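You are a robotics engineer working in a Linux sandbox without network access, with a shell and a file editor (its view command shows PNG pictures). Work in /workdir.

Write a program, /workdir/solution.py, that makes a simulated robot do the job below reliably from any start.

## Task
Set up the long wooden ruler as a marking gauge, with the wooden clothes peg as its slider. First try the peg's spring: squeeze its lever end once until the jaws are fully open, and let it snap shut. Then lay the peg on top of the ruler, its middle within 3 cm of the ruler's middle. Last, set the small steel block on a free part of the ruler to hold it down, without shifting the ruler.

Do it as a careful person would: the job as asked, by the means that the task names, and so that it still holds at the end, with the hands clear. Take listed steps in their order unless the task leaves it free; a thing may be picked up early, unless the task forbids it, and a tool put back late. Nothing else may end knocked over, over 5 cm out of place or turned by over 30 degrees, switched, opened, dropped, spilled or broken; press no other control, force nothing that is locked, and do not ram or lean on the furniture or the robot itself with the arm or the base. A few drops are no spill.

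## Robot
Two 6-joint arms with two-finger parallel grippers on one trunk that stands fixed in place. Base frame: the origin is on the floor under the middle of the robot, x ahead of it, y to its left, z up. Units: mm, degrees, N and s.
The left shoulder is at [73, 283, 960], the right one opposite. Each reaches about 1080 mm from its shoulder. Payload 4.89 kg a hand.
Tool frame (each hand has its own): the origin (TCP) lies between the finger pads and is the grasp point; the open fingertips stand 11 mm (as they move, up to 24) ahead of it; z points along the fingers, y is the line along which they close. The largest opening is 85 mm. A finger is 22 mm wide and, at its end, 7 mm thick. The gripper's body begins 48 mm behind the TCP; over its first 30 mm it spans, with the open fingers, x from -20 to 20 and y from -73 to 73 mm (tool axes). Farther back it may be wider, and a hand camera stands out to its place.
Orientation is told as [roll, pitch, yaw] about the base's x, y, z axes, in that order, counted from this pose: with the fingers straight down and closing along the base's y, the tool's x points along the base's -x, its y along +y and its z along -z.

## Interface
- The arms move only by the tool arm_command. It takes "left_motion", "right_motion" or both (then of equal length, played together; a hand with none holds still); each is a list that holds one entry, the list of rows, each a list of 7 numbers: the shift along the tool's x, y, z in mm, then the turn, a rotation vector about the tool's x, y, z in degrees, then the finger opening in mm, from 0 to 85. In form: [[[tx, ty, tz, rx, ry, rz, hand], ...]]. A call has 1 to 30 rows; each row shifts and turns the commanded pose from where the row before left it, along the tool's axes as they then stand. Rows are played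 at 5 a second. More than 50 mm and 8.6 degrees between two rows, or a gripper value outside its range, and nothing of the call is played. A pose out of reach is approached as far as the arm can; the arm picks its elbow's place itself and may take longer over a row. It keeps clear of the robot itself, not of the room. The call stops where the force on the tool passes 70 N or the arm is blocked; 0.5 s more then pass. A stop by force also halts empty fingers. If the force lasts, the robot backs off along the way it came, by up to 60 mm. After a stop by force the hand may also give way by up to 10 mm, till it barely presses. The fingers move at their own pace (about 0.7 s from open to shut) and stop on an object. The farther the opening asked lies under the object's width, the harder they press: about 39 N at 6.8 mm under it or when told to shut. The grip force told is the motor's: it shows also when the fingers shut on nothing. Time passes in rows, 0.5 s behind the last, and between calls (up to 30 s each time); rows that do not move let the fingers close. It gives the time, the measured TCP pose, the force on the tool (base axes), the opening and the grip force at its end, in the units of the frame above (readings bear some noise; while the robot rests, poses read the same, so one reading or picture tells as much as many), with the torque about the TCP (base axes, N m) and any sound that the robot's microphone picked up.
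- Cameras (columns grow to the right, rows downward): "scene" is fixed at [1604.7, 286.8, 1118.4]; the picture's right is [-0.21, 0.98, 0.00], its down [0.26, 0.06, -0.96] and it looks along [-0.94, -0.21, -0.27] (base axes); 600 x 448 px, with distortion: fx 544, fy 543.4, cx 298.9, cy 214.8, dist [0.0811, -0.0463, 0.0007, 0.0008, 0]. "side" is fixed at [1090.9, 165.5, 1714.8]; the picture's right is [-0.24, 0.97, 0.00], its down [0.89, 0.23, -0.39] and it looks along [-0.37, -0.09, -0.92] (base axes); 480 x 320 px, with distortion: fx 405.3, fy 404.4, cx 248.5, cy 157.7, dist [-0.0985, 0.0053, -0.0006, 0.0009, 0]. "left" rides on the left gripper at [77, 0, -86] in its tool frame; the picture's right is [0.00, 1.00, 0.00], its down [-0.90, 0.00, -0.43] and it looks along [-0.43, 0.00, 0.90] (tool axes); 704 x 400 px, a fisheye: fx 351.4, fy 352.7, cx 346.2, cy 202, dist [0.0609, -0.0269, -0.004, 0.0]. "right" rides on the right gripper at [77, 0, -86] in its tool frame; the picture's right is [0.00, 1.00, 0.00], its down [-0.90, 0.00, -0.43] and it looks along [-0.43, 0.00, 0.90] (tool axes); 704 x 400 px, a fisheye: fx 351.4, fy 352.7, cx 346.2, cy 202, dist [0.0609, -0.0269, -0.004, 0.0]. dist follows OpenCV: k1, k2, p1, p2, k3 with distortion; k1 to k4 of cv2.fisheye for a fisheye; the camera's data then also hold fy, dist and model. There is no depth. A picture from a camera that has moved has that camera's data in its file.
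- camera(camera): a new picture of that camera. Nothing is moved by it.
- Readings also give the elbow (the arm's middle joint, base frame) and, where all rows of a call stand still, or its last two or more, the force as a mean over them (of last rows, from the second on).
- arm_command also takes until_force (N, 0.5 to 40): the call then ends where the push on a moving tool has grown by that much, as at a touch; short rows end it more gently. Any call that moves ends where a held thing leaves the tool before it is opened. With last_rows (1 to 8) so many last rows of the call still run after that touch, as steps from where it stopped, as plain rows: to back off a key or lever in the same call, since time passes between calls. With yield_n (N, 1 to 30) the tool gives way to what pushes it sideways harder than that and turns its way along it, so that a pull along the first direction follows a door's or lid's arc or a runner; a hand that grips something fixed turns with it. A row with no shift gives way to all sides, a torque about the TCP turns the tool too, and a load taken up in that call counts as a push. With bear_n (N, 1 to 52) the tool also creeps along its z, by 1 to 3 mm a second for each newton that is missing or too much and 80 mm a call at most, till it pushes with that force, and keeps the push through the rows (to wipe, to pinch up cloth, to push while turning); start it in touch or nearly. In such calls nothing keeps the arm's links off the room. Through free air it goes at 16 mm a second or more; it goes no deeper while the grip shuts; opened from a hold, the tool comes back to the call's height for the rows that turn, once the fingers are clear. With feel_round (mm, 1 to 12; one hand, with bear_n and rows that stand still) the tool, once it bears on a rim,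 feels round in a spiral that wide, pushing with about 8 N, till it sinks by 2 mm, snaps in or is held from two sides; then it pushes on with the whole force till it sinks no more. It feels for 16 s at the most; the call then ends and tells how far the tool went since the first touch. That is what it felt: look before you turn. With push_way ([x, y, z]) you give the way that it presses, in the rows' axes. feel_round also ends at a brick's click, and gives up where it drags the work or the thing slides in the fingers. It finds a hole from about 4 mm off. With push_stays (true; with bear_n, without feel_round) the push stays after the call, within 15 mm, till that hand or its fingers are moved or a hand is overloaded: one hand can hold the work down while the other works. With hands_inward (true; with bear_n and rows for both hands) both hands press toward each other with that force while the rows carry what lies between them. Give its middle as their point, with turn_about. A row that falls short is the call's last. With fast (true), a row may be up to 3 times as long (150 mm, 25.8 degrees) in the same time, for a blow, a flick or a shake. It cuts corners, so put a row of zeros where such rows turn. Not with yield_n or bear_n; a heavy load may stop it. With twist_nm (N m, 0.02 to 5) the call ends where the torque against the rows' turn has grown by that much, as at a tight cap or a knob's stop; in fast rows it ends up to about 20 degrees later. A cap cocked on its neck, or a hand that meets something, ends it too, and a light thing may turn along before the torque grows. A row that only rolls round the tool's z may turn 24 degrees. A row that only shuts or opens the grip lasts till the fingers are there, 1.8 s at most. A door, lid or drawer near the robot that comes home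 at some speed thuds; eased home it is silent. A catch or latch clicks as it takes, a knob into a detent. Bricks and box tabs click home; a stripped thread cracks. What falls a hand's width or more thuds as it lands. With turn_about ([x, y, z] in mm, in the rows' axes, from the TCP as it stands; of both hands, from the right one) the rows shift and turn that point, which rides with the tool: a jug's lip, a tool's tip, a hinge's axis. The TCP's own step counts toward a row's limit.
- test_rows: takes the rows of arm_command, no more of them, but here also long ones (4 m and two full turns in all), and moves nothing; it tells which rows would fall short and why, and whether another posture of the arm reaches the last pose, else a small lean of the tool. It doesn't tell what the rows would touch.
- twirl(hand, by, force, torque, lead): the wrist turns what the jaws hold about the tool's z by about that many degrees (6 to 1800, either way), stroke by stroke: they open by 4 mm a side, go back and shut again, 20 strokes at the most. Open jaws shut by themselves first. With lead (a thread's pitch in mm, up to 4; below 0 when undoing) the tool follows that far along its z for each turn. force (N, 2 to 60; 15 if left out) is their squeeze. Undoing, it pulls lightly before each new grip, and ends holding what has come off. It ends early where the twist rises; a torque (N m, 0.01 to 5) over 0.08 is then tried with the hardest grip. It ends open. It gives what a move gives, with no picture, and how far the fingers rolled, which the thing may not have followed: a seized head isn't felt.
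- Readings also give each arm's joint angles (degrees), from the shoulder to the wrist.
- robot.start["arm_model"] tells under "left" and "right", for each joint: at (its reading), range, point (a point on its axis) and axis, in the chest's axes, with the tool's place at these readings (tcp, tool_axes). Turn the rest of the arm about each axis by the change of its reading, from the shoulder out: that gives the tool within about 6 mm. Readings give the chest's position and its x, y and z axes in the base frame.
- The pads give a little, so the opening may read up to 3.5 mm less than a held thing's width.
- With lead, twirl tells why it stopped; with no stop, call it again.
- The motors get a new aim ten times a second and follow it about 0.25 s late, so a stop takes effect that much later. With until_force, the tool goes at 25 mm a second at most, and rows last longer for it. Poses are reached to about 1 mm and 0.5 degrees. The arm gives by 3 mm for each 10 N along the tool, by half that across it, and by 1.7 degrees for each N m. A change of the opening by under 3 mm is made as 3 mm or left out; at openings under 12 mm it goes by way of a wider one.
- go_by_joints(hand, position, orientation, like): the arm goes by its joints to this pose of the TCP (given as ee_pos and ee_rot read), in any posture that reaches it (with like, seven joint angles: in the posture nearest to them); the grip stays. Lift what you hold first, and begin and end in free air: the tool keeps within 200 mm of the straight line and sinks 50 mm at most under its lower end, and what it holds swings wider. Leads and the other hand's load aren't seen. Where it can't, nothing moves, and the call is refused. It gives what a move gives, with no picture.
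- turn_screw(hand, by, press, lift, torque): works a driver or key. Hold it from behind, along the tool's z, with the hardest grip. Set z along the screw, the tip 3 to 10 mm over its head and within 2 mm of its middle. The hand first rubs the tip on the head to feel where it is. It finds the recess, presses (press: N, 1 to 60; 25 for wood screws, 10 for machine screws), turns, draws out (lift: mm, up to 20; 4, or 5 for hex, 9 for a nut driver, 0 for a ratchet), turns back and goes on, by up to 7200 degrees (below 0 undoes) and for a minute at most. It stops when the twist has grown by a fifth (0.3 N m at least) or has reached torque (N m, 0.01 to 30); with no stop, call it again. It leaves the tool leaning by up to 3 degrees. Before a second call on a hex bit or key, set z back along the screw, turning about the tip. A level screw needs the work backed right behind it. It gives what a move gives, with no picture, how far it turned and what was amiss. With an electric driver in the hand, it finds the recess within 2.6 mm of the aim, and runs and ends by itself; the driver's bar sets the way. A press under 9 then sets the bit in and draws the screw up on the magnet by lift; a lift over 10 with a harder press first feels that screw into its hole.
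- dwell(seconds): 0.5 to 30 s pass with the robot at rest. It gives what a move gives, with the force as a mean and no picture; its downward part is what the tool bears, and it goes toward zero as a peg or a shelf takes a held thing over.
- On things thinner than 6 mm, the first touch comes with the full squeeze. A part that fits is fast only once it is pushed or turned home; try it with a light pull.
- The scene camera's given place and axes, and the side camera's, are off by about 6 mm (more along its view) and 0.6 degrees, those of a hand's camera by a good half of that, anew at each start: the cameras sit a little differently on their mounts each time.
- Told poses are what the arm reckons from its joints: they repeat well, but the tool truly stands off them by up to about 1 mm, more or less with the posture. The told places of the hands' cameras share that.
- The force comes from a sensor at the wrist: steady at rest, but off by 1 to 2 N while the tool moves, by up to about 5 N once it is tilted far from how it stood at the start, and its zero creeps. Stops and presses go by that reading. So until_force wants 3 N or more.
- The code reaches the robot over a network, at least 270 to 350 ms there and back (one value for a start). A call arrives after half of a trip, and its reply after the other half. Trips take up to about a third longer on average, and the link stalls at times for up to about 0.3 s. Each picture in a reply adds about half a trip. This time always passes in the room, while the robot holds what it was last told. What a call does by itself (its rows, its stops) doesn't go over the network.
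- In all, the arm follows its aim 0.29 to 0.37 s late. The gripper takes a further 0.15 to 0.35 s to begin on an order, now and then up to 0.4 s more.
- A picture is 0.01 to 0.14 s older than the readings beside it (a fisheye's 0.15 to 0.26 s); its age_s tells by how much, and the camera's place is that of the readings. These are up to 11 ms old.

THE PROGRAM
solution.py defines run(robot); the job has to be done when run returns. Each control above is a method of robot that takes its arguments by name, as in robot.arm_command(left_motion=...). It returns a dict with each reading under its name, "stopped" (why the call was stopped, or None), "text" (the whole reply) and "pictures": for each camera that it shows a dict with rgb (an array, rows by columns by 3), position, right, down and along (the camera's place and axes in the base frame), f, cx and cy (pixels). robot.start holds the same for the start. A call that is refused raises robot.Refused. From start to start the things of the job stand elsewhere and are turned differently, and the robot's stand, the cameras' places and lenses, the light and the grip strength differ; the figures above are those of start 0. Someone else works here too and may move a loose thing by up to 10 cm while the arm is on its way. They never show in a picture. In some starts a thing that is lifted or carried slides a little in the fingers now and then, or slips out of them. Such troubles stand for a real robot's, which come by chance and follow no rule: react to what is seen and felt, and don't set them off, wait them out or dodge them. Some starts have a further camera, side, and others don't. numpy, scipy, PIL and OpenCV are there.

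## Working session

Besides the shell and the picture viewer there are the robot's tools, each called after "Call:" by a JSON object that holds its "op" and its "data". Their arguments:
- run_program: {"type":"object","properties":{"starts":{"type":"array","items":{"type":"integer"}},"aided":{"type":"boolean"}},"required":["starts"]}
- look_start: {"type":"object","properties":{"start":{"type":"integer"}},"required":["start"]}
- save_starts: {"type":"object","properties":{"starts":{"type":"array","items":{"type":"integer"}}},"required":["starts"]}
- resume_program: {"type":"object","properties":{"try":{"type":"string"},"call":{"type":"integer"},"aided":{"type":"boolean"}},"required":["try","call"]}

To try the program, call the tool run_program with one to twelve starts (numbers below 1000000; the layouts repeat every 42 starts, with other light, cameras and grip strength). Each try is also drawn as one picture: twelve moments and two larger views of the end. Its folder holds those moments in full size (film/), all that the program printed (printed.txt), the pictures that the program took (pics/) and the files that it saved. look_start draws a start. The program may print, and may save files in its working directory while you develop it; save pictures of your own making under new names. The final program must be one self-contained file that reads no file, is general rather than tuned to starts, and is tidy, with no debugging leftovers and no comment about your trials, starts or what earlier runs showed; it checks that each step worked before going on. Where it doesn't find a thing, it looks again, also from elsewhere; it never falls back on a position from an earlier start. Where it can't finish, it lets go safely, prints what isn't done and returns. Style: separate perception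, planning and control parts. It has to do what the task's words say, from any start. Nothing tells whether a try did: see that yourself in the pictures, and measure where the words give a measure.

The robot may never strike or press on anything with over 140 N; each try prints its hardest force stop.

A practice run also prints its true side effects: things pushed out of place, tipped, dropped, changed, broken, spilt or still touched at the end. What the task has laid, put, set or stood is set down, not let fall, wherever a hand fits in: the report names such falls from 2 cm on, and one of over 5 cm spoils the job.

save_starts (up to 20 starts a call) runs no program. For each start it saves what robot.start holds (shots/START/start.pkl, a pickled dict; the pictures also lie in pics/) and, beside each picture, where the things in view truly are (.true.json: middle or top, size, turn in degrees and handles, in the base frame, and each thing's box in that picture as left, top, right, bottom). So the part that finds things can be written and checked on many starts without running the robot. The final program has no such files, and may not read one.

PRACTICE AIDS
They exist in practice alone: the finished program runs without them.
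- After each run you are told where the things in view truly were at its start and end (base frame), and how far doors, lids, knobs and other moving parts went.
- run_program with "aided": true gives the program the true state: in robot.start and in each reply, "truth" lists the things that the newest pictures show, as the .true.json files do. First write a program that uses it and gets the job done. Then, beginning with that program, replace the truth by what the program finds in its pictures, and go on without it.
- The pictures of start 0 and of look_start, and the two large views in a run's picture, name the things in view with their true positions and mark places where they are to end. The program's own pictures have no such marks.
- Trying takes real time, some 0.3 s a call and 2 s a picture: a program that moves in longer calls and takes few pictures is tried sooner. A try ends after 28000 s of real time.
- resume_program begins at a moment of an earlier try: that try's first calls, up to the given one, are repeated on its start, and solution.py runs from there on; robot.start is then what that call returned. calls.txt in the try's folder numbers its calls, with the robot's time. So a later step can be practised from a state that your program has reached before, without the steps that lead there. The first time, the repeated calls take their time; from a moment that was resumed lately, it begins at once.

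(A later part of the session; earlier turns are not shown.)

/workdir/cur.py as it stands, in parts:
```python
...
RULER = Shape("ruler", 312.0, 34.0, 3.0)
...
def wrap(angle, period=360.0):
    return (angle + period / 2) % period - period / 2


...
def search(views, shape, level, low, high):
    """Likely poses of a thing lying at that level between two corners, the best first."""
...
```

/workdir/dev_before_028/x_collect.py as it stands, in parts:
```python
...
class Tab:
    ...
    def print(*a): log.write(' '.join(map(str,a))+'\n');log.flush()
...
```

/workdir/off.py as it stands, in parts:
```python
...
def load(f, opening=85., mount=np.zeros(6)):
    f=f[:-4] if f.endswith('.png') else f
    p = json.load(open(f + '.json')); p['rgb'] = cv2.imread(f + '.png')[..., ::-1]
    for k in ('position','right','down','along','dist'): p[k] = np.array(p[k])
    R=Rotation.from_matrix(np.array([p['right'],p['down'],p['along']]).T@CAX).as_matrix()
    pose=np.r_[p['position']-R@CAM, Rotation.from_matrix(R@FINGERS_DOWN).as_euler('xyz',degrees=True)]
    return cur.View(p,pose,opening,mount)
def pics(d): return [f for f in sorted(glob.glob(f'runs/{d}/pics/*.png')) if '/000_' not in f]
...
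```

View /workdir/runs/031_start9905/film.png

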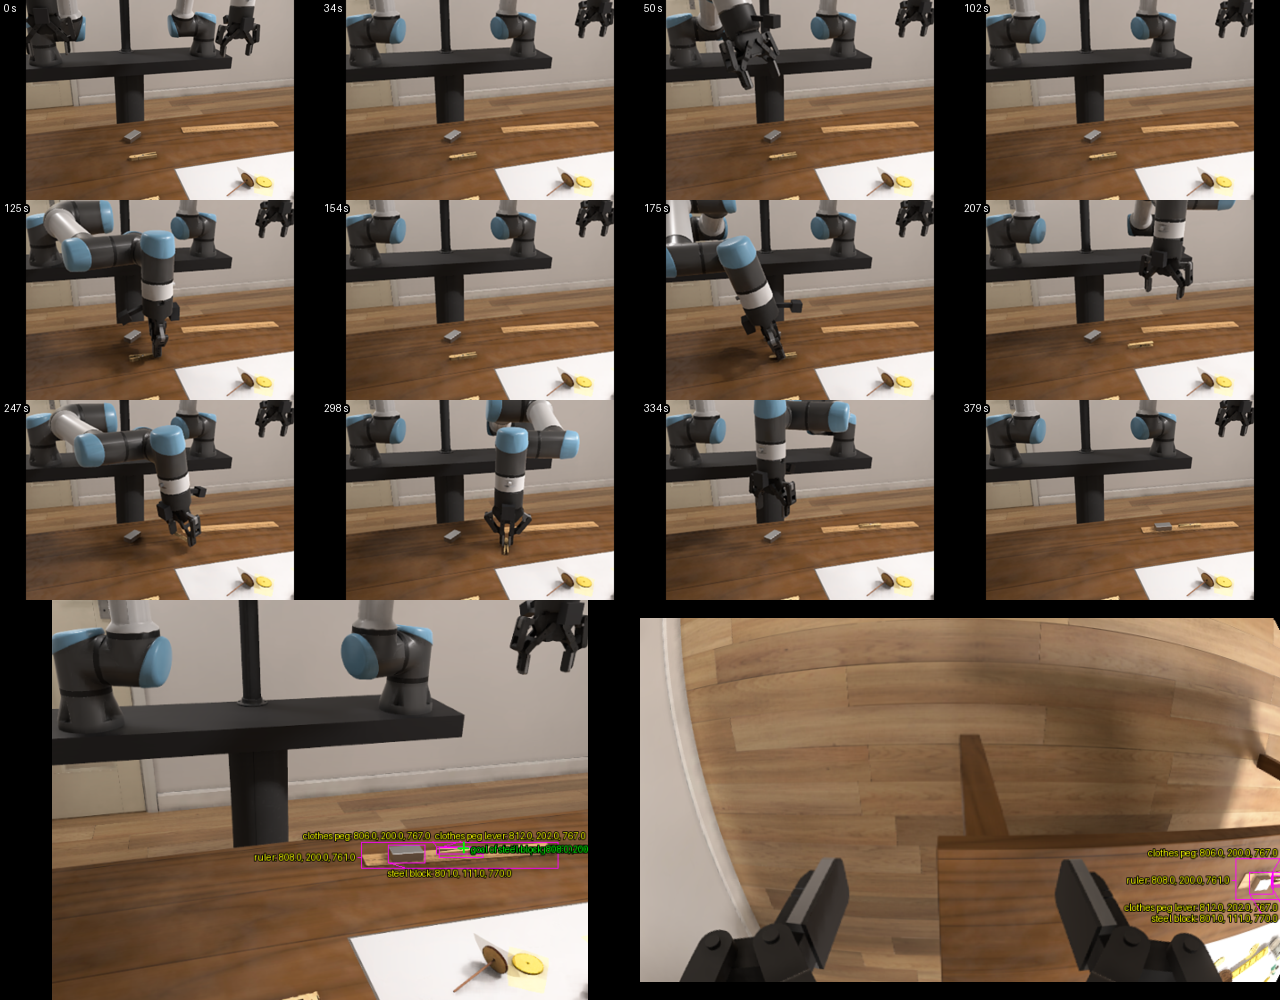

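Call:
{"op": "run_program", "data": {"starts": [10077,10120,10163,12600,12643,12686,12729,12772,12815,12858]}}

```text
start 10077: the program ran to its end; ended at 226 s after 78 calls; force stops 0; side effects: none; picture: runs/032_start10077/film.png
truly, at the start (base frame, mm): clothes peg lever middle [908.0, 82.0, 764.0], turned to -0.0 degrees (shut 0.0, open 14.0); clothes peg middle [902.0, 86.0, 764.0], turned -90.0 degrees; ruler middle [866.0, 315.0, 761.0], turned -38.0 degrees; steel block middle [1012.0, 13.0, 767.0], turned -108.0 degrees
truly, at the end (base frame, mm): clothes peg lever middle [873.0, 315.0, 767.0], turned to -0.0 degrees (shut 0.0, open 14.0); clothes peg middle [866.0, 312.0, 767.0], turned -38.0 degrees; ruler middle [866.0, 315.0, 761.0], turned -38.0 degrees; steel block middle [937.0, 259.0, 770.0], turned -128.0 degrees
truly, parts that move: clothes peg lever turns from 0 (shut) to 14 (open) degrees: -0 at the start, -0 to 14 on the way, -0 at the end; water mister trigger turns from 0 (shut) to 20 (open) degrees: -0 at the start, -0 to -0 on the way, -0 at the end
The marking gauge is set up.

start 10120: the program ran to its end; ended at 330 s after 102 calls; force stops 0; side effects: none; picture: runs/032_start10120/film.png
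truly, at the start (base frame, mm): clothes peg lever middle [984.0, 9.0, 764.0], turned to -0.0 degrees (shut 0.0, open 14.0); clothes peg middle [978.0, 13.0, 764.0], turned -90.0 degrees; ruler middle [825.0, 299.0, 761.0], turned -142.0 degrees; steel block middle [915.0, 94.0, 767.0], turned -53.0 degrees
truly, at the end (base frame, mm): clothes peg lever middle [826.0, 293.0, 767.0], turned to -0.0 degrees (shut 0.0, open 14.0); clothes peg middle [825.0, 301.0, 767.0], turned -142.0 degrees; ruler middle [825.0, 299.0, 761.0], turned -142.0 degrees; steel block middle [896.0, 351.0, 770.0], turned -53.0 degrees
truly, parts that move: clothes peg lever turns from 0 (shut) to 14 (open) degrees: -0 at the start, -0 to 14 on the way, -0 at the end; water mister trigger turns from 0 (shut) to 20 (open) degrees: -0 at the start, -0 to -0 on the way, -0 at the end
Looking again, as the peg is not where it was.
The marking gauge is set up.

start 10163: the program ran to its end; ended at 313 s after 101 calls; force stops 0; side effects: none; picture: runs/032_start10163/film.png
truly, at the start (base frame, mm): clothes peg lever middle [973.0, -269.0, 764.0], turned to -0.0 degrees (shut 0.0, open 14.0); clothes peg middle [967.0, -265.0, 764.0], turned -90.0 degrees; ruler middle [926.0, 366.0, 761.0], turned -118.0 degrees; steel block middle [857.0, 82.0, 767.0], turned 158.0 degrees
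truly, at the end (base frame, mm): clothes peg lever middle [927.0, 362.0, 767.0], turned to -0.0 degrees (shut 0.0, open 14.0); clothes peg middle [923.0, 368.0, 767.0], turned -118.0 degrees; ruler middle [926.0, 366.0, 761.0], turned -118.0 degrees; steel block middle [884.0, 288.0, 770.0], turned 152.0 degrees
truly, parts that move: clothes peg lever turns from 0 (shut) to 14 (open) degrees: -0 at the start, -0 to 14.1 on the way, -0 at the end; water mister trigger turns from 0 (shut) to 20 (open) degrees: -0 at the start, -0 to -0 on the way, -0 at the end; dial turns from 0 (shut) to 355 (open) degrees: 0 at the start, 0 to 0 on the way, 0 at the end
The marking gauge is set up.

start 12600: the program ran to its end; ended at 288 s after 97 calls; force stops 0; side effects: none; picture: runs/032_start12600/film.png
truly, at the start (base frame, mm): clothes peg lever middle [989.0, -157.0, 764.0], turned to -0.0 degrees (shut 0.0, open 14.0); clothes peg middle [983.0, -153.0, 764.0], turned -90.0 degrees; ruler middle [810.0, 375.0, 761.0], turned 132.0 degrees; steel block middle [783.0, 184.0, 767.0], turned 125.0 degrees
truly, at the end (base frame, mm): clothes peg lever middle [817.0, 375.0, 767.0], turned to -0.0 degrees (shut 0.0, open 14.0); clothes peg middle [810.0, 374.0, 767.0], turned -48.0 degrees; ruler middle [810.0, 375.0, 761.0], turned 132.0 degrees; steel block middle [871.0, 309.0, 770.0], turned -138.0 degrees
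truly, parts that move: clothes peg lever turns from 0 (shut) to 14 (open) degrees: -0 at the start, -0 to 14 on the way, -0 at the end; dial turns from 0 (shut) to 355 (open) degrees: 0 at the start, 0 to 0 on the way, 0 at the end; water mister trigger turns from 0 (shut) to 20 (open) degrees: -0 at the start, -0 to -0 on the way, -0 at the end
The marking gauge is set up.

start 12643: the program ran to its end; ended at 322 s after 110 calls; force stops 0; side effects: none; picture: runs/032_start12643/film.png
truly, at the start (base frame, mm): clothes peg lever middle [887.0, -29.0, 764.0], turned to -0.0 degrees (shut 0.0, open 14.0); clothes peg middle [881.0, -25.0, 764.0], turned -90.0 degrees; ruler middle [757.0, 366.0, 761.0], turned 85.0 degrees; steel block middle [720.0, 91.0, 767.0], turned -73.0 degrees
truly, at the end (base frame, mm): clothes peg lever middle [760.0, 362.0, 767.0], turned to -0.0 degrees (shut 0.0, open 14.0); clothes peg middle [754.0, 367.0, 767.0], turned -95.0 degrees; ruler middle [757.0, 366.0, 761.0], turned 85.0 degrees; steel block middle [766.0, 454.0, 770.0], turned -5.0 degrees
truly, parts that move: clothes peg lever turns from 0 (shut) to 14 (open) degrees: -0 at the start, -0 to 14.1 on the way, -0 at the end; dial turns from 0 (shut) to 355 (open) degrees: 0 at the start, 0 to 0 on the way, 0 at the end; water mister trigger turns from 0 (shut) to 20 (open) degrees: -0 at the start, -0 to -0 on the way, -0 at the end
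Looking again, as the load slipped out.
The marking gauge is set up.

start 12686: the program ran to its end; ended at 284 s after 90 calls; force stops 0; side effects: none; picture: runs/032_start12686/film.png
truly, at the start (base frame, mm): clothes peg lever middle [810.0, -203.0, 764.0], turned to -0.0 degrees (shut 0.0, open 14.0); clothes peg middle [804.0, -199.0, 764.0], turned -90.0 degrees; ruler middle [740.0, 173.0, 761.0], turned -84.0 degrees; steel block middle [882.0, -106.0, 767.0], turned -6.0 degrees
truly, at the end (base frame, mm): clothes peg lever middle [743.0, 169.0, 767.0], turned to -0.0 degrees (shut 0.0, open 14.0); clothes peg middle [736.0, 172.0, 767.0], turned -83.0 degrees; ruler middle [740.0, 173.0, 761.0], turned -84.0 degrees; steel block middle [749.0, 83.0, 770.0], turned 5.0 degrees
truly, parts that move: clothes peg lever turns from 0 (shut) to 14 (open) degrees: -0 at the start, -0 to 14 on the way, -0 at the end; water mister trigger turns from 0 (shut) to 20 (open) degrees: -0 at the start, -0 to -0 on the way, -0 at the end
Looking again, as the peg is not where it was.
The marking gauge is set up.

start 12729: the program ran to its end; ended at 285 s after 91 calls; force stops 0; side effects: none; picture: runs/032_start12729/film.png
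truly, at the start (base frame, mm): clothes peg lever middle [667.0, -57.0, 764.0], turned to -0.0 degrees (shut 0.0, open 14.0); clothes peg middle [661.0, -53.0, 764.0], turned -90.0 degrees; ruler middle [793.0, 424.0, 761.0], turned -100.0 degrees; steel block middle [751.0, 192.0, 767.0], turned -27.0 degrees; wing frame middle [1030.0, -170.0, 762.0], turned -86.0 degrees; tissue scrap middle [1005.0, 109.0, 780.0], its own corners [[978.0, 96.0, 793.0], [1030.0, 113.0, 801.0], [1029.0, 127.0, 768.0], [979.0, 111.0, 761.0]], 41% lying open; cocktail stick middle [1017.0, 79.0, 769.0], turned 17.0 degrees; wheel on a stick middle [1007.0, 108.0, 776.0], turned 17.0 degrees
truly, at the end (base frame, mm): clothes peg lever middle [796.0, 420.0, 767.0], turned to -0.0 degrees (shut 0.0, open 14.0); clothes peg middle [790.0, 425.0, 767.0], turned -99.0 degrees; ruler middle [793.0, 424.0, 761.0], turned -100.0 degrees; steel block middle [779.0, 337.0, 770.0], turned -10.0 degrees
truly, parts that move: clothes peg lever turns from 0 (shut) to 14 (open) degrees: -0 at the start, -0 to 14.1 on the way, -0 at the end; water mister trigger turns from 0 (shut) to 20 (open) degrees: -0 at the start, -0 to -0 on the way, -0 at the end; dial turns from 0 (shut) to 355 (open) degrees: 0 at the start, 0 to 0 on the way, 0 at the end
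Looking again, as the peg is not where it was.
The marking gauge is set up.

start 12772: the program ran to its end; ended at 236 s after 78 calls; force stops 0; side effects: none; picture: runs/032_start12772/film.png
truly, at the start (base frame, mm): clothes peg lever middle [683.0, -130.0, 764.0], turned to -0.0 degrees (shut 0.0, open 14.0); clothes peg middle [677.0, -126.0, 764.0], turned -90.0 degrees; ruler middle [716.0, 234.0, 761.0], turned -110.0 degrees; steel block middle [854.0, -3.0, 767.0], turned -13.0 degrees
truly, at the end (base frame, mm): clothes peg lever middle [717.0, 229.0, 767.0], turned to -0.0 degrees (shut 0.0, open 14.0); clothes peg middle [712.0, 235.0, 767.0], turned -110.0 degrees; ruler middle [716.0, 234.0, 761.0], turned -110.0 degrees; steel block middle [746.0, 317.0, 770.0], turned -20.0 degrees
truly, parts that move: clothes peg lever turns from 0 (shut) to 14 (open) degrees: -0 at the start, -0 to 14 on the way, -0 at the end; water mister trigger turns from 0 (shut) to 20 (open) degrees: -0 at the start, -0 to -0 on the way, -0 at the end
The marking gauge is set up.

start 12815: the program ran to its end; ended at 255 s after 81 calls; force stops 0; side effects: none; picture: runs/032_start12815/film.png
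truly, at the start (base frame, mm): clothes peg lever middle [832.0, -143.0, 764.0], turned to -0.0 degrees (shut 0.0, open 14.0); clothes peg middle [826.0, -139.0, 764.0], turned -90.0 degrees; ruler middle [758.0, 3.0, 761.0], turned 92.0 degrees; steel block middle [888.0, 17.0, 767.0], turned 149.0 degrees
truly, at the end (base frame, mm): clothes peg lever middle [762.0, -2.0, 767.0], turned to -0.0 degrees (shut 0.0, open 14.0); clothes peg middle [756.0, 1.0, 767.0], turned -88.0 degrees; ruler middle [758.0, 3.0, 761.0], turned 92.0 degrees; steel block middle [756.0, 90.0, 770.0], turned -178.0 degrees
truly, parts that move: clothes peg lever turns from 0 (shut) to 14 (open) degrees: -0 at the start, -0 to 14 on the way, -0 at the end; dial turns from 0 (shut) to 355 (open) degrees: 0 at the start, 0 to 0 on the way, 0 at the end; water mister trigger turns from 0 (shut) to 20 (open) degrees: -0 at the start, -0 to -0 on the way, -0 at the end
The marking gauge is set up.

start 12858: the program ran to its end; ended at 384 s after 124 calls; force stops 0; side effects: none; picture: runs/032_start12858/film.png
truly, at the start (base frame, mm): clothes peg lever middle [943.0, -368.0, 764.0], turned to -0.0 degrees (shut 0.0, open 14.0); clothes peg middle [937.0, -364.0, 764.0], turned -90.0 degrees; ruler middle [877.0, 256.0, 761.0], turned -157.0 degrees; steel block middle [1050.0, -191.0, 767.0], turned -122.0 degrees
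truly, at the end (base frame, mm): clothes peg lever middle [880.0, 260.0, 767.0], turned to -0.0 degrees (shut 0.0, open 14.0); clothes peg middle [879.0, 253.0, 767.0], turned 23.0 degrees; ruler middle [877.0, 256.0, 761.0], turned -157.0 degrees; steel block middle [959.0, 291.0, 770.0], turned -67.0 degrees
truly, parts that move: clothes peg lever turns from 0 (shut) to 14 (open) degrees: -0 at the start, -0 to 14.1 on the way, -0 at the end; water mister trigger turns from 0 (shut) to 20 (open) degrees: -0 at the start, -0 to -0 on the way, -0 at the end; dial turns from 0 (shut) to 355 (open) degrees: 0 at the start, 0 to 0 on the way, 0 at the end
The marking gauge is set up.
```

Call:
{"op": "run_program", "data": {"starts": [12901,12944,12987,13030,13073,13116,13159,13202,13245,13288]}}

```text
start 12901: the program ran to its end; ended at 341 s after 101 calls; force stops 0; side effects: none; picture: runs/033_start12901/film.png
truly, at the start (base frame, mm): clothes peg lever middle [962.0, -116.0, 764.0], turned to -0.0 degrees (shut 0.0, open 14.0); clothes peg middle [956.0, -112.0, 764.0], turned -90.0 degrees; ruler middle [808.0, 10.0, 761.0], turned -19.0 degrees; steel block middle [793.0, -112.0, 767.0], turned -40.0 degrees
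truly, at the end (base frame, mm): clothes peg lever middle [812.0, 14.0, 767.0], turned to -0.0 degrees (shut 0.0, open 14.0); clothes peg middle [806.0, 9.0, 767.0], turned -19.0 degrees; ruler middle [808.0, 10.0, 761.0], turned -19.0 degrees; steel block middle [890.0, -18.0, 770.0], turned -109.0 degrees
truly, parts that move: clothes peg lever turns from 0 (shut) to 14 (open) degrees: -0 at the start, -0 to 14.1 on the way, -0 at the end; water mister trigger turns from 0 (shut) to 20 (open) degrees: -0 at the start, -0 to -0 on the way, -0 at the end
The marking gauge is set up.

start 12944: the program ran to its end; ended at 226 s after 75 calls; force stops 0; side effects: none; picture: runs/033_start12944/film.png
truly, at the start (base frame, mm): clothes peg lever middle [752.0, 41.0, 764.0], turned to -0.0 degrees (shut 0.0, open 14.0); clothes peg middle [746.0, 45.0, 764.0], turned -90.0 degrees; ruler middle [780.0, 262.0, 761.0], turned 90.0 degrees; steel block middle [728.0, -85.0, 767.0], turned 80.0 degrees
truly, at the end (base frame, mm): clothes peg lever middle [783.0, 257.0, 767.0], turned to -0.0 degrees (shut 0.0, open 14.0); clothes peg middle [777.0, 261.0, 767.0], turned -90.0 degrees; ruler middle [780.0, 262.0, 761.0], turned 90.0 degrees; steel block middle [780.0, 172.0, 770.0], turned -180.0 degrees
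truly, parts that move: clothes peg lever turns from 0 (shut) to 14 (open) degrees: -0 at the start, -0 to 14 on the way, -0 at the end; water mister trigger turns from 0 (shut) to 20 (open) degrees: -0 at the start, -0 to -0 on the way, -0 at the end
The marking gauge is set up.

start 12987: the program ran to its end; ended at 685 s after 192 calls; force stops 0; side effects: none; picture: runs/033_start12987/film.png
truly, at the start (base frame, mm): clothes peg lever middle [1052.0, -267.0, 764.0], turned to -0.0 degrees (shut 0.0, open 14.0); clothes peg middle [1046.0, -263.0, 764.0], turned -90.0 degrees; ruler middle [1026.0, 50.0, 761.0], turned -88.0 degrees; steel block middle [779.0, 92.0, 767.0], turned 152.0 degrees; paste glass middle [1107.0, 349.0, 788.0], turned -90.0 degrees; rudder middle [1105.0, 247.0, 761.0], turned -88.0 degrees
truly, at the end (base frame, mm): clothes peg lever middle [1030.0, 46.0, 767.0], turned to -0.0 degrees (shut 0.0, open 14.0); clothes peg middle [1023.0, 50.0, 767.0], turned -88.0 degrees; ruler middle [1026.0, 50.0, 761.0], turned -88.0 degrees; steel block middle [1024.0, 139.0, 770.0], turned 2.0 degrees
truly, parts that move: clothes peg lever turns from 0 (shut) to 14 (open) degrees: -0 at the start, -0 to 14.1 on the way, -0 at the end; water mister trigger turns from 0 (shut) to 20 (open) degrees: -0 at the start, -0 to -0 on the way, -0 at the end; dial turns from 0 (shut) to 355 (open) degrees: 0 at the start, 0 to 0 on the way, 0 at the end
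The marking gauge is set up.

start 13030: the program ran to its end; ended at 304 s after 97 calls; force stops 0; side effects: none; picture: runs/033_start13030/film.png
truly, at the start (base frame, mm): clothes peg lever middle [770.0, -61.0, 764.0], turned to -0.0 degrees (shut 0.0, open 14.0); clothes peg middle [764.0, -57.0, 764.0], turned -90.0 degrees; ruler middle [842.0, 435.0, 761.0], turned 96.0 degrees; steel block middle [1044.0, -50.0, 767.0], turned 15.0 degrees
truly, at the end (base frame, mm): clothes peg lever middle [847.0, 431.0, 767.0], turned to -0.0 degrees (shut 0.0, open 14.0); clothes peg middle [840.0, 434.0, 767.0], turned -84.0 degrees; ruler middle [842.0, 435.0, 761.0], turned 96.0 degrees; steel block middle [853.0, 345.0, 770.0], turned 6.0 degrees
truly, parts that move: clothes peg lever turns from 0 (shut) to 14 (open) degrees: -0 at the start, -0 to 14.1 on the way, -0 at the end; water mister trigger turns from 0 (shut) to 20 (open) degrees: -0 at the start, -0 to -0 on the way, -0 at the end; dial turns from 0 (shut) to 355 (open) degrees: 0 at the start, 0 to 0 on the way, 0 at the end
The marking gauge is set up.

start 13073: the program ran to its end; ended at 473 s after 165 calls; force stops 0; side effects: none; picture: runs/033_start13073/film.png
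truly, at the start (base frame, mm): clothes peg lever middle [841.0, -93.0, 764.0], turned to -0.0 degrees (shut 0.0, open 14.0); clothes peg middle [835.0, -89.0, 764.0], turned -90.0 degrees; ruler middle [946.0, 307.0, 761.0], turned 62.0 degrees; steel block middle [937.0, -123.0, 767.0], turned -56.0 degrees
truly, at the end (base frame, mm): clothes peg lever middle [948.0, 303.0, 767.0], turned to -0.0 degrees (shut 0.0, open 14.0); clothes peg middle [944.0, 309.0, 767.0], turned -118.0 degrees; ruler middle [946.0, 307.0, 761.0], turned 62.0 degrees; steel block middle [906.0, 228.0, 770.0], turned -28.0 degrees
truly, parts that move: clothes peg lever turns from 0 (shut) to 14 (open) degrees: -0 at the start, -0 to 14.1 on the way, -0 at the end; water mister trigger turns from 0 (shut) to 20 (open) degrees: -0 at the start, -0 to -0 on the way, -0 at the end
Looking again, as the peg is not where it was.
Looking again, as the load slipped out.
Looking again, as the load slipped out.
The marking gauge is set up.

start 13116: the program ran to its end; ended at 287 s after 96 calls; force stops 0; side effects: none; picture: runs/033_start13116/film.png
truly, at the start (base frame, mm): clothes peg lever middle [887.0, -190.0, 764.0], turned to -0.0 degrees (shut 0.0, open 14.0); clothes peg middle [881.0, -186.0, 764.0], turned -90.0 degrees; ruler middle [790.0, 347.0, 761.0], turned 51.0 degrees; steel block middle [829.0, 155.0, 767.0], turned -122.0 degrees; wing frame middle [1030.0, -170.0, 762.0], turned -86.0 degrees; wing tissue middle [1020.0, -375.0, 760.0], its own corners [[988.0, -285.0, 760.0], [978.0, -460.0, 760.0], [1052.0, -464.0, 760.0], [1062.0, -289.0, 760.0]], 100% lying open; paste glass middle [1007.0, 399.0, 788.0], turned -90.0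 degrees
truly, at the end (base frame, mm): clothes peg lever middle [790.0, 341.0, 767.0], turned to -0.0 degrees (shut 0.0, open 14.0); clothes peg middle [787.0, 348.0, 767.0], turned -129.0 degrees; ruler middle [790.0, 347.0, 761.0], turned 51.0 degrees; steel block middle [733.0, 275.0, 770.0], turned -39.0 degrees
truly, parts that move: clothes peg lever turns from 0 (shut) to 14 (open) degrees: -0 at the start, -0 to 14.1 on the way, -0 at the end; water mister trigger turns from 0 (shut) to 20 (open) degrees: -0 at the start, -0 to -0 on the way, -0 at the end; dial turns from 0 (shut) to 355 (open) degrees: 0 at the start, 0 to 0 on the way, 0 at the end
The marking gauge is set up.

start 13159: the program ran to its end; ended at 393 s after 129 calls; force stops 0; side effects: none; picture: runs/033_start13159/film.png
truly, at the start (base frame, mm): clothes peg lever middle [741.0, 7.0, 764.0], turned to -0.0 degrees (shut 0.0, open 14.0); clothes peg middle [735.0, 11.0, 764.0], turned -90.0 degrees; ruler middle [921.0, 71.0, 761.0], turned -88.0 degrees; steel block middle [855.0, 225.0, 767.0], turned 118.0 degrees; paste glass middle [1007.0, 299.0, 788.0], turned -90.0 degrees; wing frame middle [1030.0, -270.0, 762.0], turned -86.0 degrees; rudder middle [1005.0, 197.0, 761.0], turned -88.0 degrees; paste brush middle [1033.0, 420.0, 799.0], turned -101.0 degrees; tissue square middle [1011.0, 189.0, 761.0], its own corners [[974.0, 232.0, 760.0], [975.0, 147.0, 760.0], [1049.0, 150.0, 760.0], [1046.0, 227.0, 760.0]], 100% lying open
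truly, at the end (base frame, mm): clothes peg lever middle [911.0, 75.0, 767.0], turned to -0.0 degrees (shut 0.0, open 14.0); clothes peg middle [918.0, 72.0, 767.0], turned 95.0 degrees; ruler middle [920.0, 71.0, 761.0], turned -88.0 degrees; steel block middle [915.0, 159.0, 770.0], turned -178.0 degrees
truly, parts that move: clothes peg lever turns from 0 (shut) to 14 (open) degrees: -0 at the start, -0 to 14 on the way, -0 at the end; water mister trigger turns from 0 (shut) to 20 (open) degrees: -0 at the start, -0 to -0 on the way, -0 at the end
Looking again, as the peg is not where it was.
Looking again, as the load slipped out.
Sliding the ruler back to its place.
Looking again, as the block is not where it was.
The marking gauge is set up.

start 13202: the program ran to its end; ended at 291 s after 91 calls; force stops 0; side effects: none; picture: runs/033_start13202/film.png
truly, at the start (base frame, mm): clothes peg lever middle [693.0, -54.0, 764.0], turned to -0.0 degrees (shut 0.0, open 14.0); clothes peg middle [687.0, -50.0, 764.0], turned -90.0 degrees; ruler middle [869.0, 35.0, 761.0], turned 66.0 degrees; steel block middle [903.0, -163.0, 767.0], turned -30.0 degrees; wing tissue middle [1020.0, -475.0, 760.0], its own corners [[988.0, -385.0, 760.0], [978.0, -560.0, 760.0], [1052.0, -564.0, 760.0], [1062.0, -389.0, 760.0]], 100% lying open; wing frame middle [1030.0, -269.0, 762.0], turned -86.0 degrees
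truly, at the end (base frame, mm): clothes peg lever middle [870.0, 30.0, 767.0], turned to -0.0 degrees (shut 0.0, open 14.0); clothes peg middle [866.0, 36.0, 767.0], turned -114.0 degrees; ruler middle [869.0, 35.0, 761.0], turned 66.0 degrees; steel block middle [832.0, -47.0, 770.0], turned -24.0 degrees
truly, parts that move: clothes peg lever turns from 0 (shut) to 14 (open) degrees: -0 at the start, -0 to 14.1 on the way, -0 at the end; water mister trigger turns from 0 (shut) to 20 (open) degrees: -0 at the start, -0 to -0 on the way, -0 at the end
Looking again, as the peg is not where it was.
The marking gauge is set up.

start 13245: the program ran to its end; ended at 279 s after 87 calls; force stops 0; side effects: none; picture: runs/033_start13245/film.png
truly, at the start (base frame, mm): clothes peg lever middle [944.0, -305.0, 764.0], turned to -0.0 degrees (shut 0.0, open 14.0); clothes peg middle [938.0, -301.0, 764.0], turned -90.0 degrees; ruler middle [814.0, 184.0, 761.0], turned -77.0 degrees; steel block middle [883.0, -99.0, 767.0], turned -75.0 degrees
truly, at the end (base frame, mm): clothes peg lever middle [819.0, 180.0, 767.0], turned to -0.0 degrees (shut 0.0, open 14.0); clothes peg middle [812.0, 182.0, 767.0], turned -77.0 degrees; ruler middle [814.0, 184.0, 761.0], turned -77.0 degrees; steel block middle [836.0, 97.0, 770.0], turned 13.0 degrees
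truly, parts that move: clothes peg lever turns from 0 (shut) to 14 (open) degrees: -0 at the start, -0 to 14 on the way, -0 at the end; water mister trigger turns from 0 (shut) to 20 (open) degrees: -0 at the start, -0 to -0 on the way, -0 at the end; dial turns from 0 (shut) to 355 (open) degrees: 0 at the start, 0 to 0 on the way, 0 at the end
The marking gauge is set up.

start 13288: the program ran to its end; ended at 267 s after 92 calls; force stops 0; side effects: none; picture: runs/033_start13288/film.png
truly, at the start (base frame, mm): clothes peg lever middle [958.0, -217.0, 764.0], turned to -0.0 degrees (shut 0.0, open 14.0); clothes peg middle [952.0, -213.0, 764.0], turned -90.0 degrees; ruler middle [839.0, -57.0, 761.0], turned -173.0 degrees; steel block middle [833.0, -136.0, 767.0], turned -146.0 degrees
truly, at the end (base frame, mm): clothes peg lever middle [836.0, -60.0, 767.0], turned to -0.0 degrees (shut 0.0, open 14.0); clothes peg middle [839.0, -54.0, 767.0], turned -173.0 degrees; ruler middle [839.0, -57.0, 761.0], turned -173.0 degrees; steel block middle [928.0, -47.0, 770.0], turned -83.0 degrees
truly, parts that move: clothes peg lever turns from 0 (shut) to 14 (open) degrees: -0 at the start, -0 to 14.1 on the way, -0 at the end; water mister trigger turns from 0 (shut) to 20 (open) degrees: -0 at the start, -0 to -0 on the way, -0 at the end; dial turns from 0 (shut) to 355 (open) degrees: 0 at the start, 0 to 0 on the way, 0 at the end
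The marking gauge is set up.
```

Call:
{"op": "run_program", "data": {"starts": [13331,13374,13417,13460,13503,13546,13589,13632,13675,13718]}}

```text
start 13331: the program ran to its end; ended at 420 s after 135 calls; force stops 0; side effects: none; picture: runs/034_start13331/film.png
truly, at the start (base frame, mm): clothes peg lever middle [941.0, -277.0, 764.0], turned to -0.0 degrees (shut 0.0, open 14.0); clothes peg middle [935.0, -273.0, 764.0], turned -90.0 degrees; ruler middle [824.0, 332.0, 761.0], turned 122.0 degrees; steel block middle [1022.0, -90.0, 767.0], turned 20.0 degrees
truly, at the end (base frame, mm): clothes peg lever middle [829.0, 332.0, 767.0], turned to -0.0 degrees (shut 0.0, open 14.0); clothes peg middle [822.0, 332.0, 767.0], turned -58.0 degrees; ruler middle [824.0, 332.0, 761.0], turned 122.0 degrees; steel block middle [872.0, 258.0, 770.0], turned 32.0 degrees
truly, parts that move: clothes peg lever turns from 0 (shut) to 14 (open) degrees: -0 at the start, -0 to 14.1 on the way, -0 at the end; dial turns from 0 (shut) to 355 (open) degrees: 0 at the start, 0 to 0 on the way, 0 at the end; water mister trigger turns from 0 (shut) to 20 (open) degrees: -0 at the start, -0 to -0 on the way, -0 at the end
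Looking again, as the load slipped out.
Looking again, as the peg is not where it was.
The marking gauge is set up.

start 13374: the program ran to its end; ended at 494 s after 164 calls; force stops 0; side effects: none; picture: runs/034_start13374/film.png
truly, at the start (base frame, mm): clothes peg lever middle [894.0, -345.0, 764.0], turned to -0.0 degrees (shut 0.0, open 14.0); clothes peg middle [888.0, -341.0, 764.0], turned -90.0 degrees; ruler middle [919.0, 274.0, 761.0], turned 108.0 degrees; steel block middle [1059.0, -136.0, 767.0], turned -24.0 degrees
truly, at the end (base frame, mm): clothes peg lever middle [918.0, 270.0, 767.0], turned to -0.0 degrees (shut 0.0, open 14.0); clothes peg middle [923.0, 275.0, 767.0], turned -71.0 degrees; ruler middle [919.0, 274.0, 761.0], turned 108.0 degrees; steel block middle [947.0, 191.0, 770.0], turned 18.0 degrees
truly, parts that move: clothes peg lever turns from 0 (shut) to 14 (open) degrees: -0 at the start, -0 to 14 on the way, -0 at the end; water mister trigger turns from 0 (shut) to 20 (open) degrees: -0 at the start, -0 to -0 on the way, -0 at the end; dial turns from 0 (shut) to 355 (open) degrees: 0 at the start, 0 to 0 on the way, 0 at the end
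Looking again, as the load slipped out.
Looking again, as the load slipped out.
Looking again, as the peg is not where it was.
The marking gauge is set up.

start 13417: the program ran to its end; ended at 266 s after 79 calls; force stops 0; side effects: none; picture: runs/034_start13417/film.png
truly, at the start (base frame, mm): clothes peg lever middle [786.0, -302.0, 764.0], turned to -0.0 degrees (shut 0.0, open 14.0); clothes peg middle [780.0, -298.0, 764.0], turned -90.0 degrees; ruler middle [782.0, 71.0, 761.0], turned 101.0 degrees; steel block middle [885.0, -196.0, 767.0], turned -142.0 degrees; rudder middle [1055.0, 198.0, 761.0], turned -88.0 degrees; tissue square middle [1061.0, 189.0, 761.0], its own corners [[1024.0, 232.0, 760.0], [1025.0, 147.0, 760.0], [1099.0, 150.0, 760.0], [1096.0, 227.0, 760.0]], 100% lying open
truly, at the end (base frame, mm): clothes peg lever middle [788.0, 68.0, 767.0], turned to -0.0 degrees (shut 0.0, open 14.0); clothes peg middle [781.0, 70.0, 767.0], turned -79.0 degrees; ruler middle [782.0, 71.0, 761.0], turned 101.0 degrees; steel block middle [801.0, -16.0, 770.0], turned -168.0 degrees
truly, parts that move: clothes peg lever turns from 0 (shut) to 14 (open) degrees: -0 at the start, -0 to 14 on the way, -0 at the end; water mister trigger turns from 0 (shut) to 20 (open) degrees: -0 at the start, -0 to -0 on the way, -0 at the end
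The marking gauge is set up.

start 13460: the program ran to its end; ended at 400 s after 131 calls; force stops 0; side effects: none; picture: runs/034_start13460/film.png
truly, at the start (base frame, mm): clothes peg lever middle [967.0, -196.0, 764.0], turned to -0.0 degrees (shut 0.0, open 14.0); clothes peg middle [961.0, -192.0, 764.0], turned -90.0 degrees; ruler middle [820.0, 98.0, 761.0], turned 8.0 degrees; steel block middle [1010.0, -75.0, 767.0], turned 23.0 degrees; wing frame middle [1080.0, -220.0, 762.0], turned -86.0 degrees; wing tissue middle [1070.0, -425.0, 760.0], its own corners [[1038.0, -335.0, 760.0], [1028.0, -510.0, 760.0], [1102.0, -514.0, 760.0], [1112.0, -339.0, 760.0]], 100% lying open
truly, at the end (base frame, mm): clothes peg lever middle [821.0, 102.0, 767.0], turned to -0.0 degrees (shut 0.0, open 14.0); clothes peg middle [818.0, 95.0, 767.0], turned 8.0 degrees; ruler middle [820.0, 98.0, 761.0], turned 8.0 degrees; steel block middle [905.0, 110.0, 770.0], turned 98.0 degrees
truly, parts that move: clothes peg lever turns from 0 (shut) to 14 (open) degrees: -0 at the start, -0 to 14.1 on the way, -0 at the end; water mister trigger turns from 0 (shut) to 20 (open) degrees: -0 at the start, -0 to -0 on the way, -0 at the end; dial turns from 0 (shut) to 355 (open) degrees: 0 at the start, 0 to 0 on the way, 0 at the end
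Looking again, as the peg is not where it was.
The marking gauge is set up.

start 13503: the program ran to its end; ended at 315 s after 102 calls; force stops 0; side effects: none; picture: runs/034_start13503/film.png
truly, at the start (base frame, mm): clothes peg lever middle [1019.0, -225.0, 764.0], turned to -0.0 degrees (shut 0.0, open 14.0); clothes peg middle [1013.0, -221.0, 764.0], turned -90.0 degrees; ruler middle [841.0, 369.0, 761.0], turned 45.0 degrees; steel block middle [1022.0, -87.0, 767.0], turned -49.0 degrees
truly, at the end (base frame, mm): clothes peg lever middle [840.0, 372.0, 767.0], turned to -0.0 degrees (shut 0.0, open 14.0); clothes peg middle [842.0, 365.0, 767.0], turned 46.0 degrees; ruler middle [841.0, 368.0, 761.0], turned 45.0 degrees; steel block middle [777.0, 304.0, 770.0], turned -44.0 degrees
truly, parts that move: clothes peg lever turns from 0 (shut) to 14 (open) degrees: -0 at the start, -0 to 14 on the way, -0 at the end; water mister trigger turns from 0 (shut) to 20 (open) degrees: -0 at the start, -0 to -0 on the way, -0 at the end; dial turns from 0 (shut) to 355 (open) degrees: 0 at the start, 0 to 0 on the way, 0 at the end
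The marking gauge is set up.

start 13546: the program ran to its end; ended at 350 s after 111 calls; force stops 0; side effects: none; picture: runs/034_start13546/film.png
truly, at the start (base frame, mm): clothes peg lever middle [895.0, 14.0, 764.0], turned to -0.0 degrees (shut 0.0, open 14.0); clothes peg middle [889.0, 18.0, 764.0], turned -90.0 degrees; ruler middle [871.0, 370.0, 761.0], turned -103.0 degrees; steel block middle [852.0, -115.0, 767.0], turned -173.0 degrees; wing tissue middle [1020.0, -375.0, 760.0], its own corners [[988.0, -285.0, 760.0], [978.0, -460.0, 760.0], [1052.0, -464.0, 760.0], [1062.0, -289.0, 760.0]], 100% lying open; wing frame middle [1030.0, -170.0, 762.0], turned -86.0 degrees
truly, at the end (base frame, mm): clothes peg lever middle [874.0, 363.0, 767.0], turned to -0.0 degrees (shut 0.0, open 14.0); clothes peg middle [869.0, 368.0, 767.0], turned -103.0 degrees; ruler middle [871.0, 370.0, 761.0], turned -103.0 degrees; steel block middle [851.0, 280.0, 770.0], turned 167.0 degrees
truly, parts that move: clothes peg lever turns from 0 (shut) to 14 (open) degrees: -0 at the start, -0 to 14 on the way, -0 at the end; dial turns from 0 (shut) to 355 (open) degrees: 0 at the start, 0 to 0 on the way, 0 at the end; water mister trigger turns from 0 (shut) to 20 (open) degrees: -0 at the start, -0 to -0 on the way, -0 at the end
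Looking again, as the load slipped out.
Looking again, as the load slipped out.
The marking gauge is set up.

start 13589: the program ran to its end; ended at 260 s after 80 calls; force stops 0; side effects: none; picture: runs/034_start13589/film.png
truly, at the start (base frame, mm): clothes peg lever middle [812.0, -293.0, 764.0], turned to -0.0 degrees (shut 0.0, open 14.0); clothes peg middle [806.0, -289.0, 764.0], turned -90.0 degrees; ruler middle [710.0, 165.0, 761.0], turned -68.0 degrees; steel block middle [940.0, -130.0, 767.0], turned 173.0 degrees
truly, at the end (base frame, mm): clothes peg lever middle [713.0, 165.0, 767.0], turned to -0.0 degrees (shut 0.0, open 14.0); clothes peg middle [706.0, 166.0, 767.0], turned -68.0 degrees; ruler middle [710.0, 165.0, 761.0], turned -68.0 degrees; steel block middle [743.0, 84.0, 770.0], turned -158.0 degrees
truly, parts that move: clothes peg lever turns from 0 (shut) to 14 (open) degrees: -0 at the start, -0 to 14.1 on the way, -0 at the end; dial turns from 0 (shut) to 355 (open) degrees: 0 at the start, 0 to 0 on the way, 0 at the end; water mister trigger turns from 0 (shut) to 20 (open) degrees: -0 at the start, -0 to -0 on the way, -0 at the end
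The marking gauge is set up.

start 13632: the program ran to its end; ended at 536 s after 183 calls; force stops 0; side effects: none; picture: runs/034_start13632/film.png
truly, at the start (base frame, mm): clothes peg lever middle [705.0, -301.0, 764.0], turned to -0.0 degrees (shut 0.0, open 14.0); clothes peg middle [699.0, -297.0, 764.0], turned -90.0 degrees; ruler middle [696.0, 225.0, 761.0], turned 85.0 degrees; steel block middle [712.0, 28.0, 767.0], turned 59.0 degrees
truly, at the end (base frame, mm): clothes peg lever middle [693.0, 222.0, 767.0], turned to -0.0 degrees (shut 0.0, open 14.0); clothes peg middle [700.0, 225.0, 767.0], turned -95.0 degrees; ruler middle [696.0, 225.0, 761.0], turned 85.0 degrees; steel block middle [704.0, 314.0, 770.0], turned -5.0 degrees
truly, parts that move: clothes peg lever turns from 0 (shut) to 14 (open) degrees: -0 at the start, -0 to 14 on the way, -0 at the end; water mister trigger turns from 0 (shut) to 20 (open) degrees: -0 at the start, -0 to -0 on the way, -0 at the end
Looking again, as the peg is not where it was.
Looking again, as the load slipped out.
Looking again, as the load slipped out.
Looking again, as the load slipped out.
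Looking again, as the peg is not where it was.
The marking gauge is set up.

start 13675: the program ran to its end; ended at 269 s after 82 calls; force stops 0; side effects: none; picture: runs/034_start13675/film.png
truly, at the start (base frame, mm): clothes peg lever middle [843.0, -343.0, 764.0], turned to -0.0 degrees (shut 0.0, open 14.0); clothes peg middle [837.0, -339.0, 764.0], turned -90.0 degrees; ruler middle [817.0, 168.0, 761.0], turned -112.0 degrees; steel block middle [948.0, -58.0, 767.0], turned -50.0 degrees
truly, at the end (base frame, mm): clothes peg lever middle [819.0, 163.0, 767.0], turned to -0.0 degrees (shut 0.0, open 14.0); clothes peg middle [814.0, 169.0, 767.0], turned -112.0 degrees; ruler middle [817.0, 168.0, 761.0], turned -112.0 degrees; steel block middle [785.0, 87.0, 770.0], turned -22.0 degrees
truly, parts that move: clothes peg lever turns from 0 (shut) to 14 (open) degrees: -0 at the start, -0 to 14 on the way, -0 at the end; water mister trigger turns from 0 (shut) to 20 (open) degrees: -0 at the start, -0 to -0 on the way, -0 at the end
The marking gauge is set up.

start 13718: the program ran to its end; ended at 255 s after 82 calls; force stops 0; side effects: none; picture: runs/034_start13718/film.png
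truly, at the start (base frame, mm): clothes peg lever middle [911.0, 102.0, 764.0], turned to -0.0 degrees (shut 0.0, open 14.0); clothes peg middle [905.0, 106.0, 764.0], turned -90.0 degrees; ruler middle [818.0, 403.0, 761.0], turned 85.0 degrees; steel block middle [835.0, 90.0, 767.0], turned 37.0 degrees; paste glass middle [1007.0, 399.0, 788.0], turned -90.0 degrees; rudder middle [1005.0, 297.0, 761.0], turned -88.0 degrees; tissue square middle [1011.0, 289.0, 761.0], its own corners [[974.0, 332.0, 760.0], [975.0, 247.0, 760.0], [1049.0, 250.0, 760.0], [1046.0, 327.0, 760.0]], 100% lying open; paste brush middle [1034.0, 520.0, 799.0], turned -101.0 degrees
truly, at the end (base frame, mm): clothes peg lever middle [822.0, 400.0, 767.0], turned to -0.0 degrees (shut 0.0, open 14.0); clothes peg middle [816.0, 404.0, 767.0], turned -95.0 degrees; ruler middle [818.0, 403.0, 761.0], turned 85.0 degrees; steel block middle [811.0, 316.0, 770.0], turned -5.0 degrees
truly, parts that move: clothes peg lever turns from 0 (shut) to 14 (open) degrees: -0 at the start, -0 to 14 on the way, -0 at the end; dial turns from 0 (shut) to 355 (open) degrees: 0 at the start, 0 to 0 on the way, 0 at the end; water mister trigger turns from 0 (shut) to 20 (open) degrees: -0 at the start, -0 to -0 on the way, -0 at the end
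The marking gauge is set up.
```

```bash
cd /workdir && export OMP_NUM_THREADS=1 && md5sum solution.py runs/034_start13718/solution.py && echo "starts with slips: $(grep -l slipped runs/03[1-4]_*/printed.txt | wc -l), slips: $(cat runs/03[1-4]_*/printed.txt | grep -c slipped)"; cat runs/03[1-4]_*/printed.txt | sort | uniq -c; python3 - <<'E'
from off import *
import cur
R=np.array([921.,71,759.7,-88])
for f in pics('033_start13159')[6:]:
    v=load(f)
    if v.tool_pose[2]>885 and np.linalg.norm(v.tool_pose[:2]-R[:2])<70:
        p,s=search([v],RULER,759.7,R[:2]-50,R[:2]+50)[0]
        if s>.5: print(f.split('/')[-1],p[:2].round(),round(wrap(p[3],180),1),round(s,2))
E
```

```text
abf9b1c472cbf5e7e49953b964cb2437  solution.py
abf9b1c472cbf5e7e49953b964cb2437  runs/034_start13718/solution.py
starts with slips: 10, slips: 16
      1 Looking again, as the block is not where it was.
     16 Looking again, as the load slipped out.
     18 Looking again, as the peg is not where it was.
      1 Sliding the ruler back to its place.
     42 The marking gauge is set up.
028_left.png [924.  72.] -87.8 0.68
041_left.png [925.  65.] -87.8 0.7
069_left.png [925.  65.] -87.9 0.69
093_left.png [924.  65.] -87.8 0.69
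110_left.png [938.  61.] 87.1 0.6
135_left.png [938.  60.] 87.0 0.55
153_left.png [923.  65.] -88.2 0.58
157_left.png [924.  65.] -88.2 0.59
```

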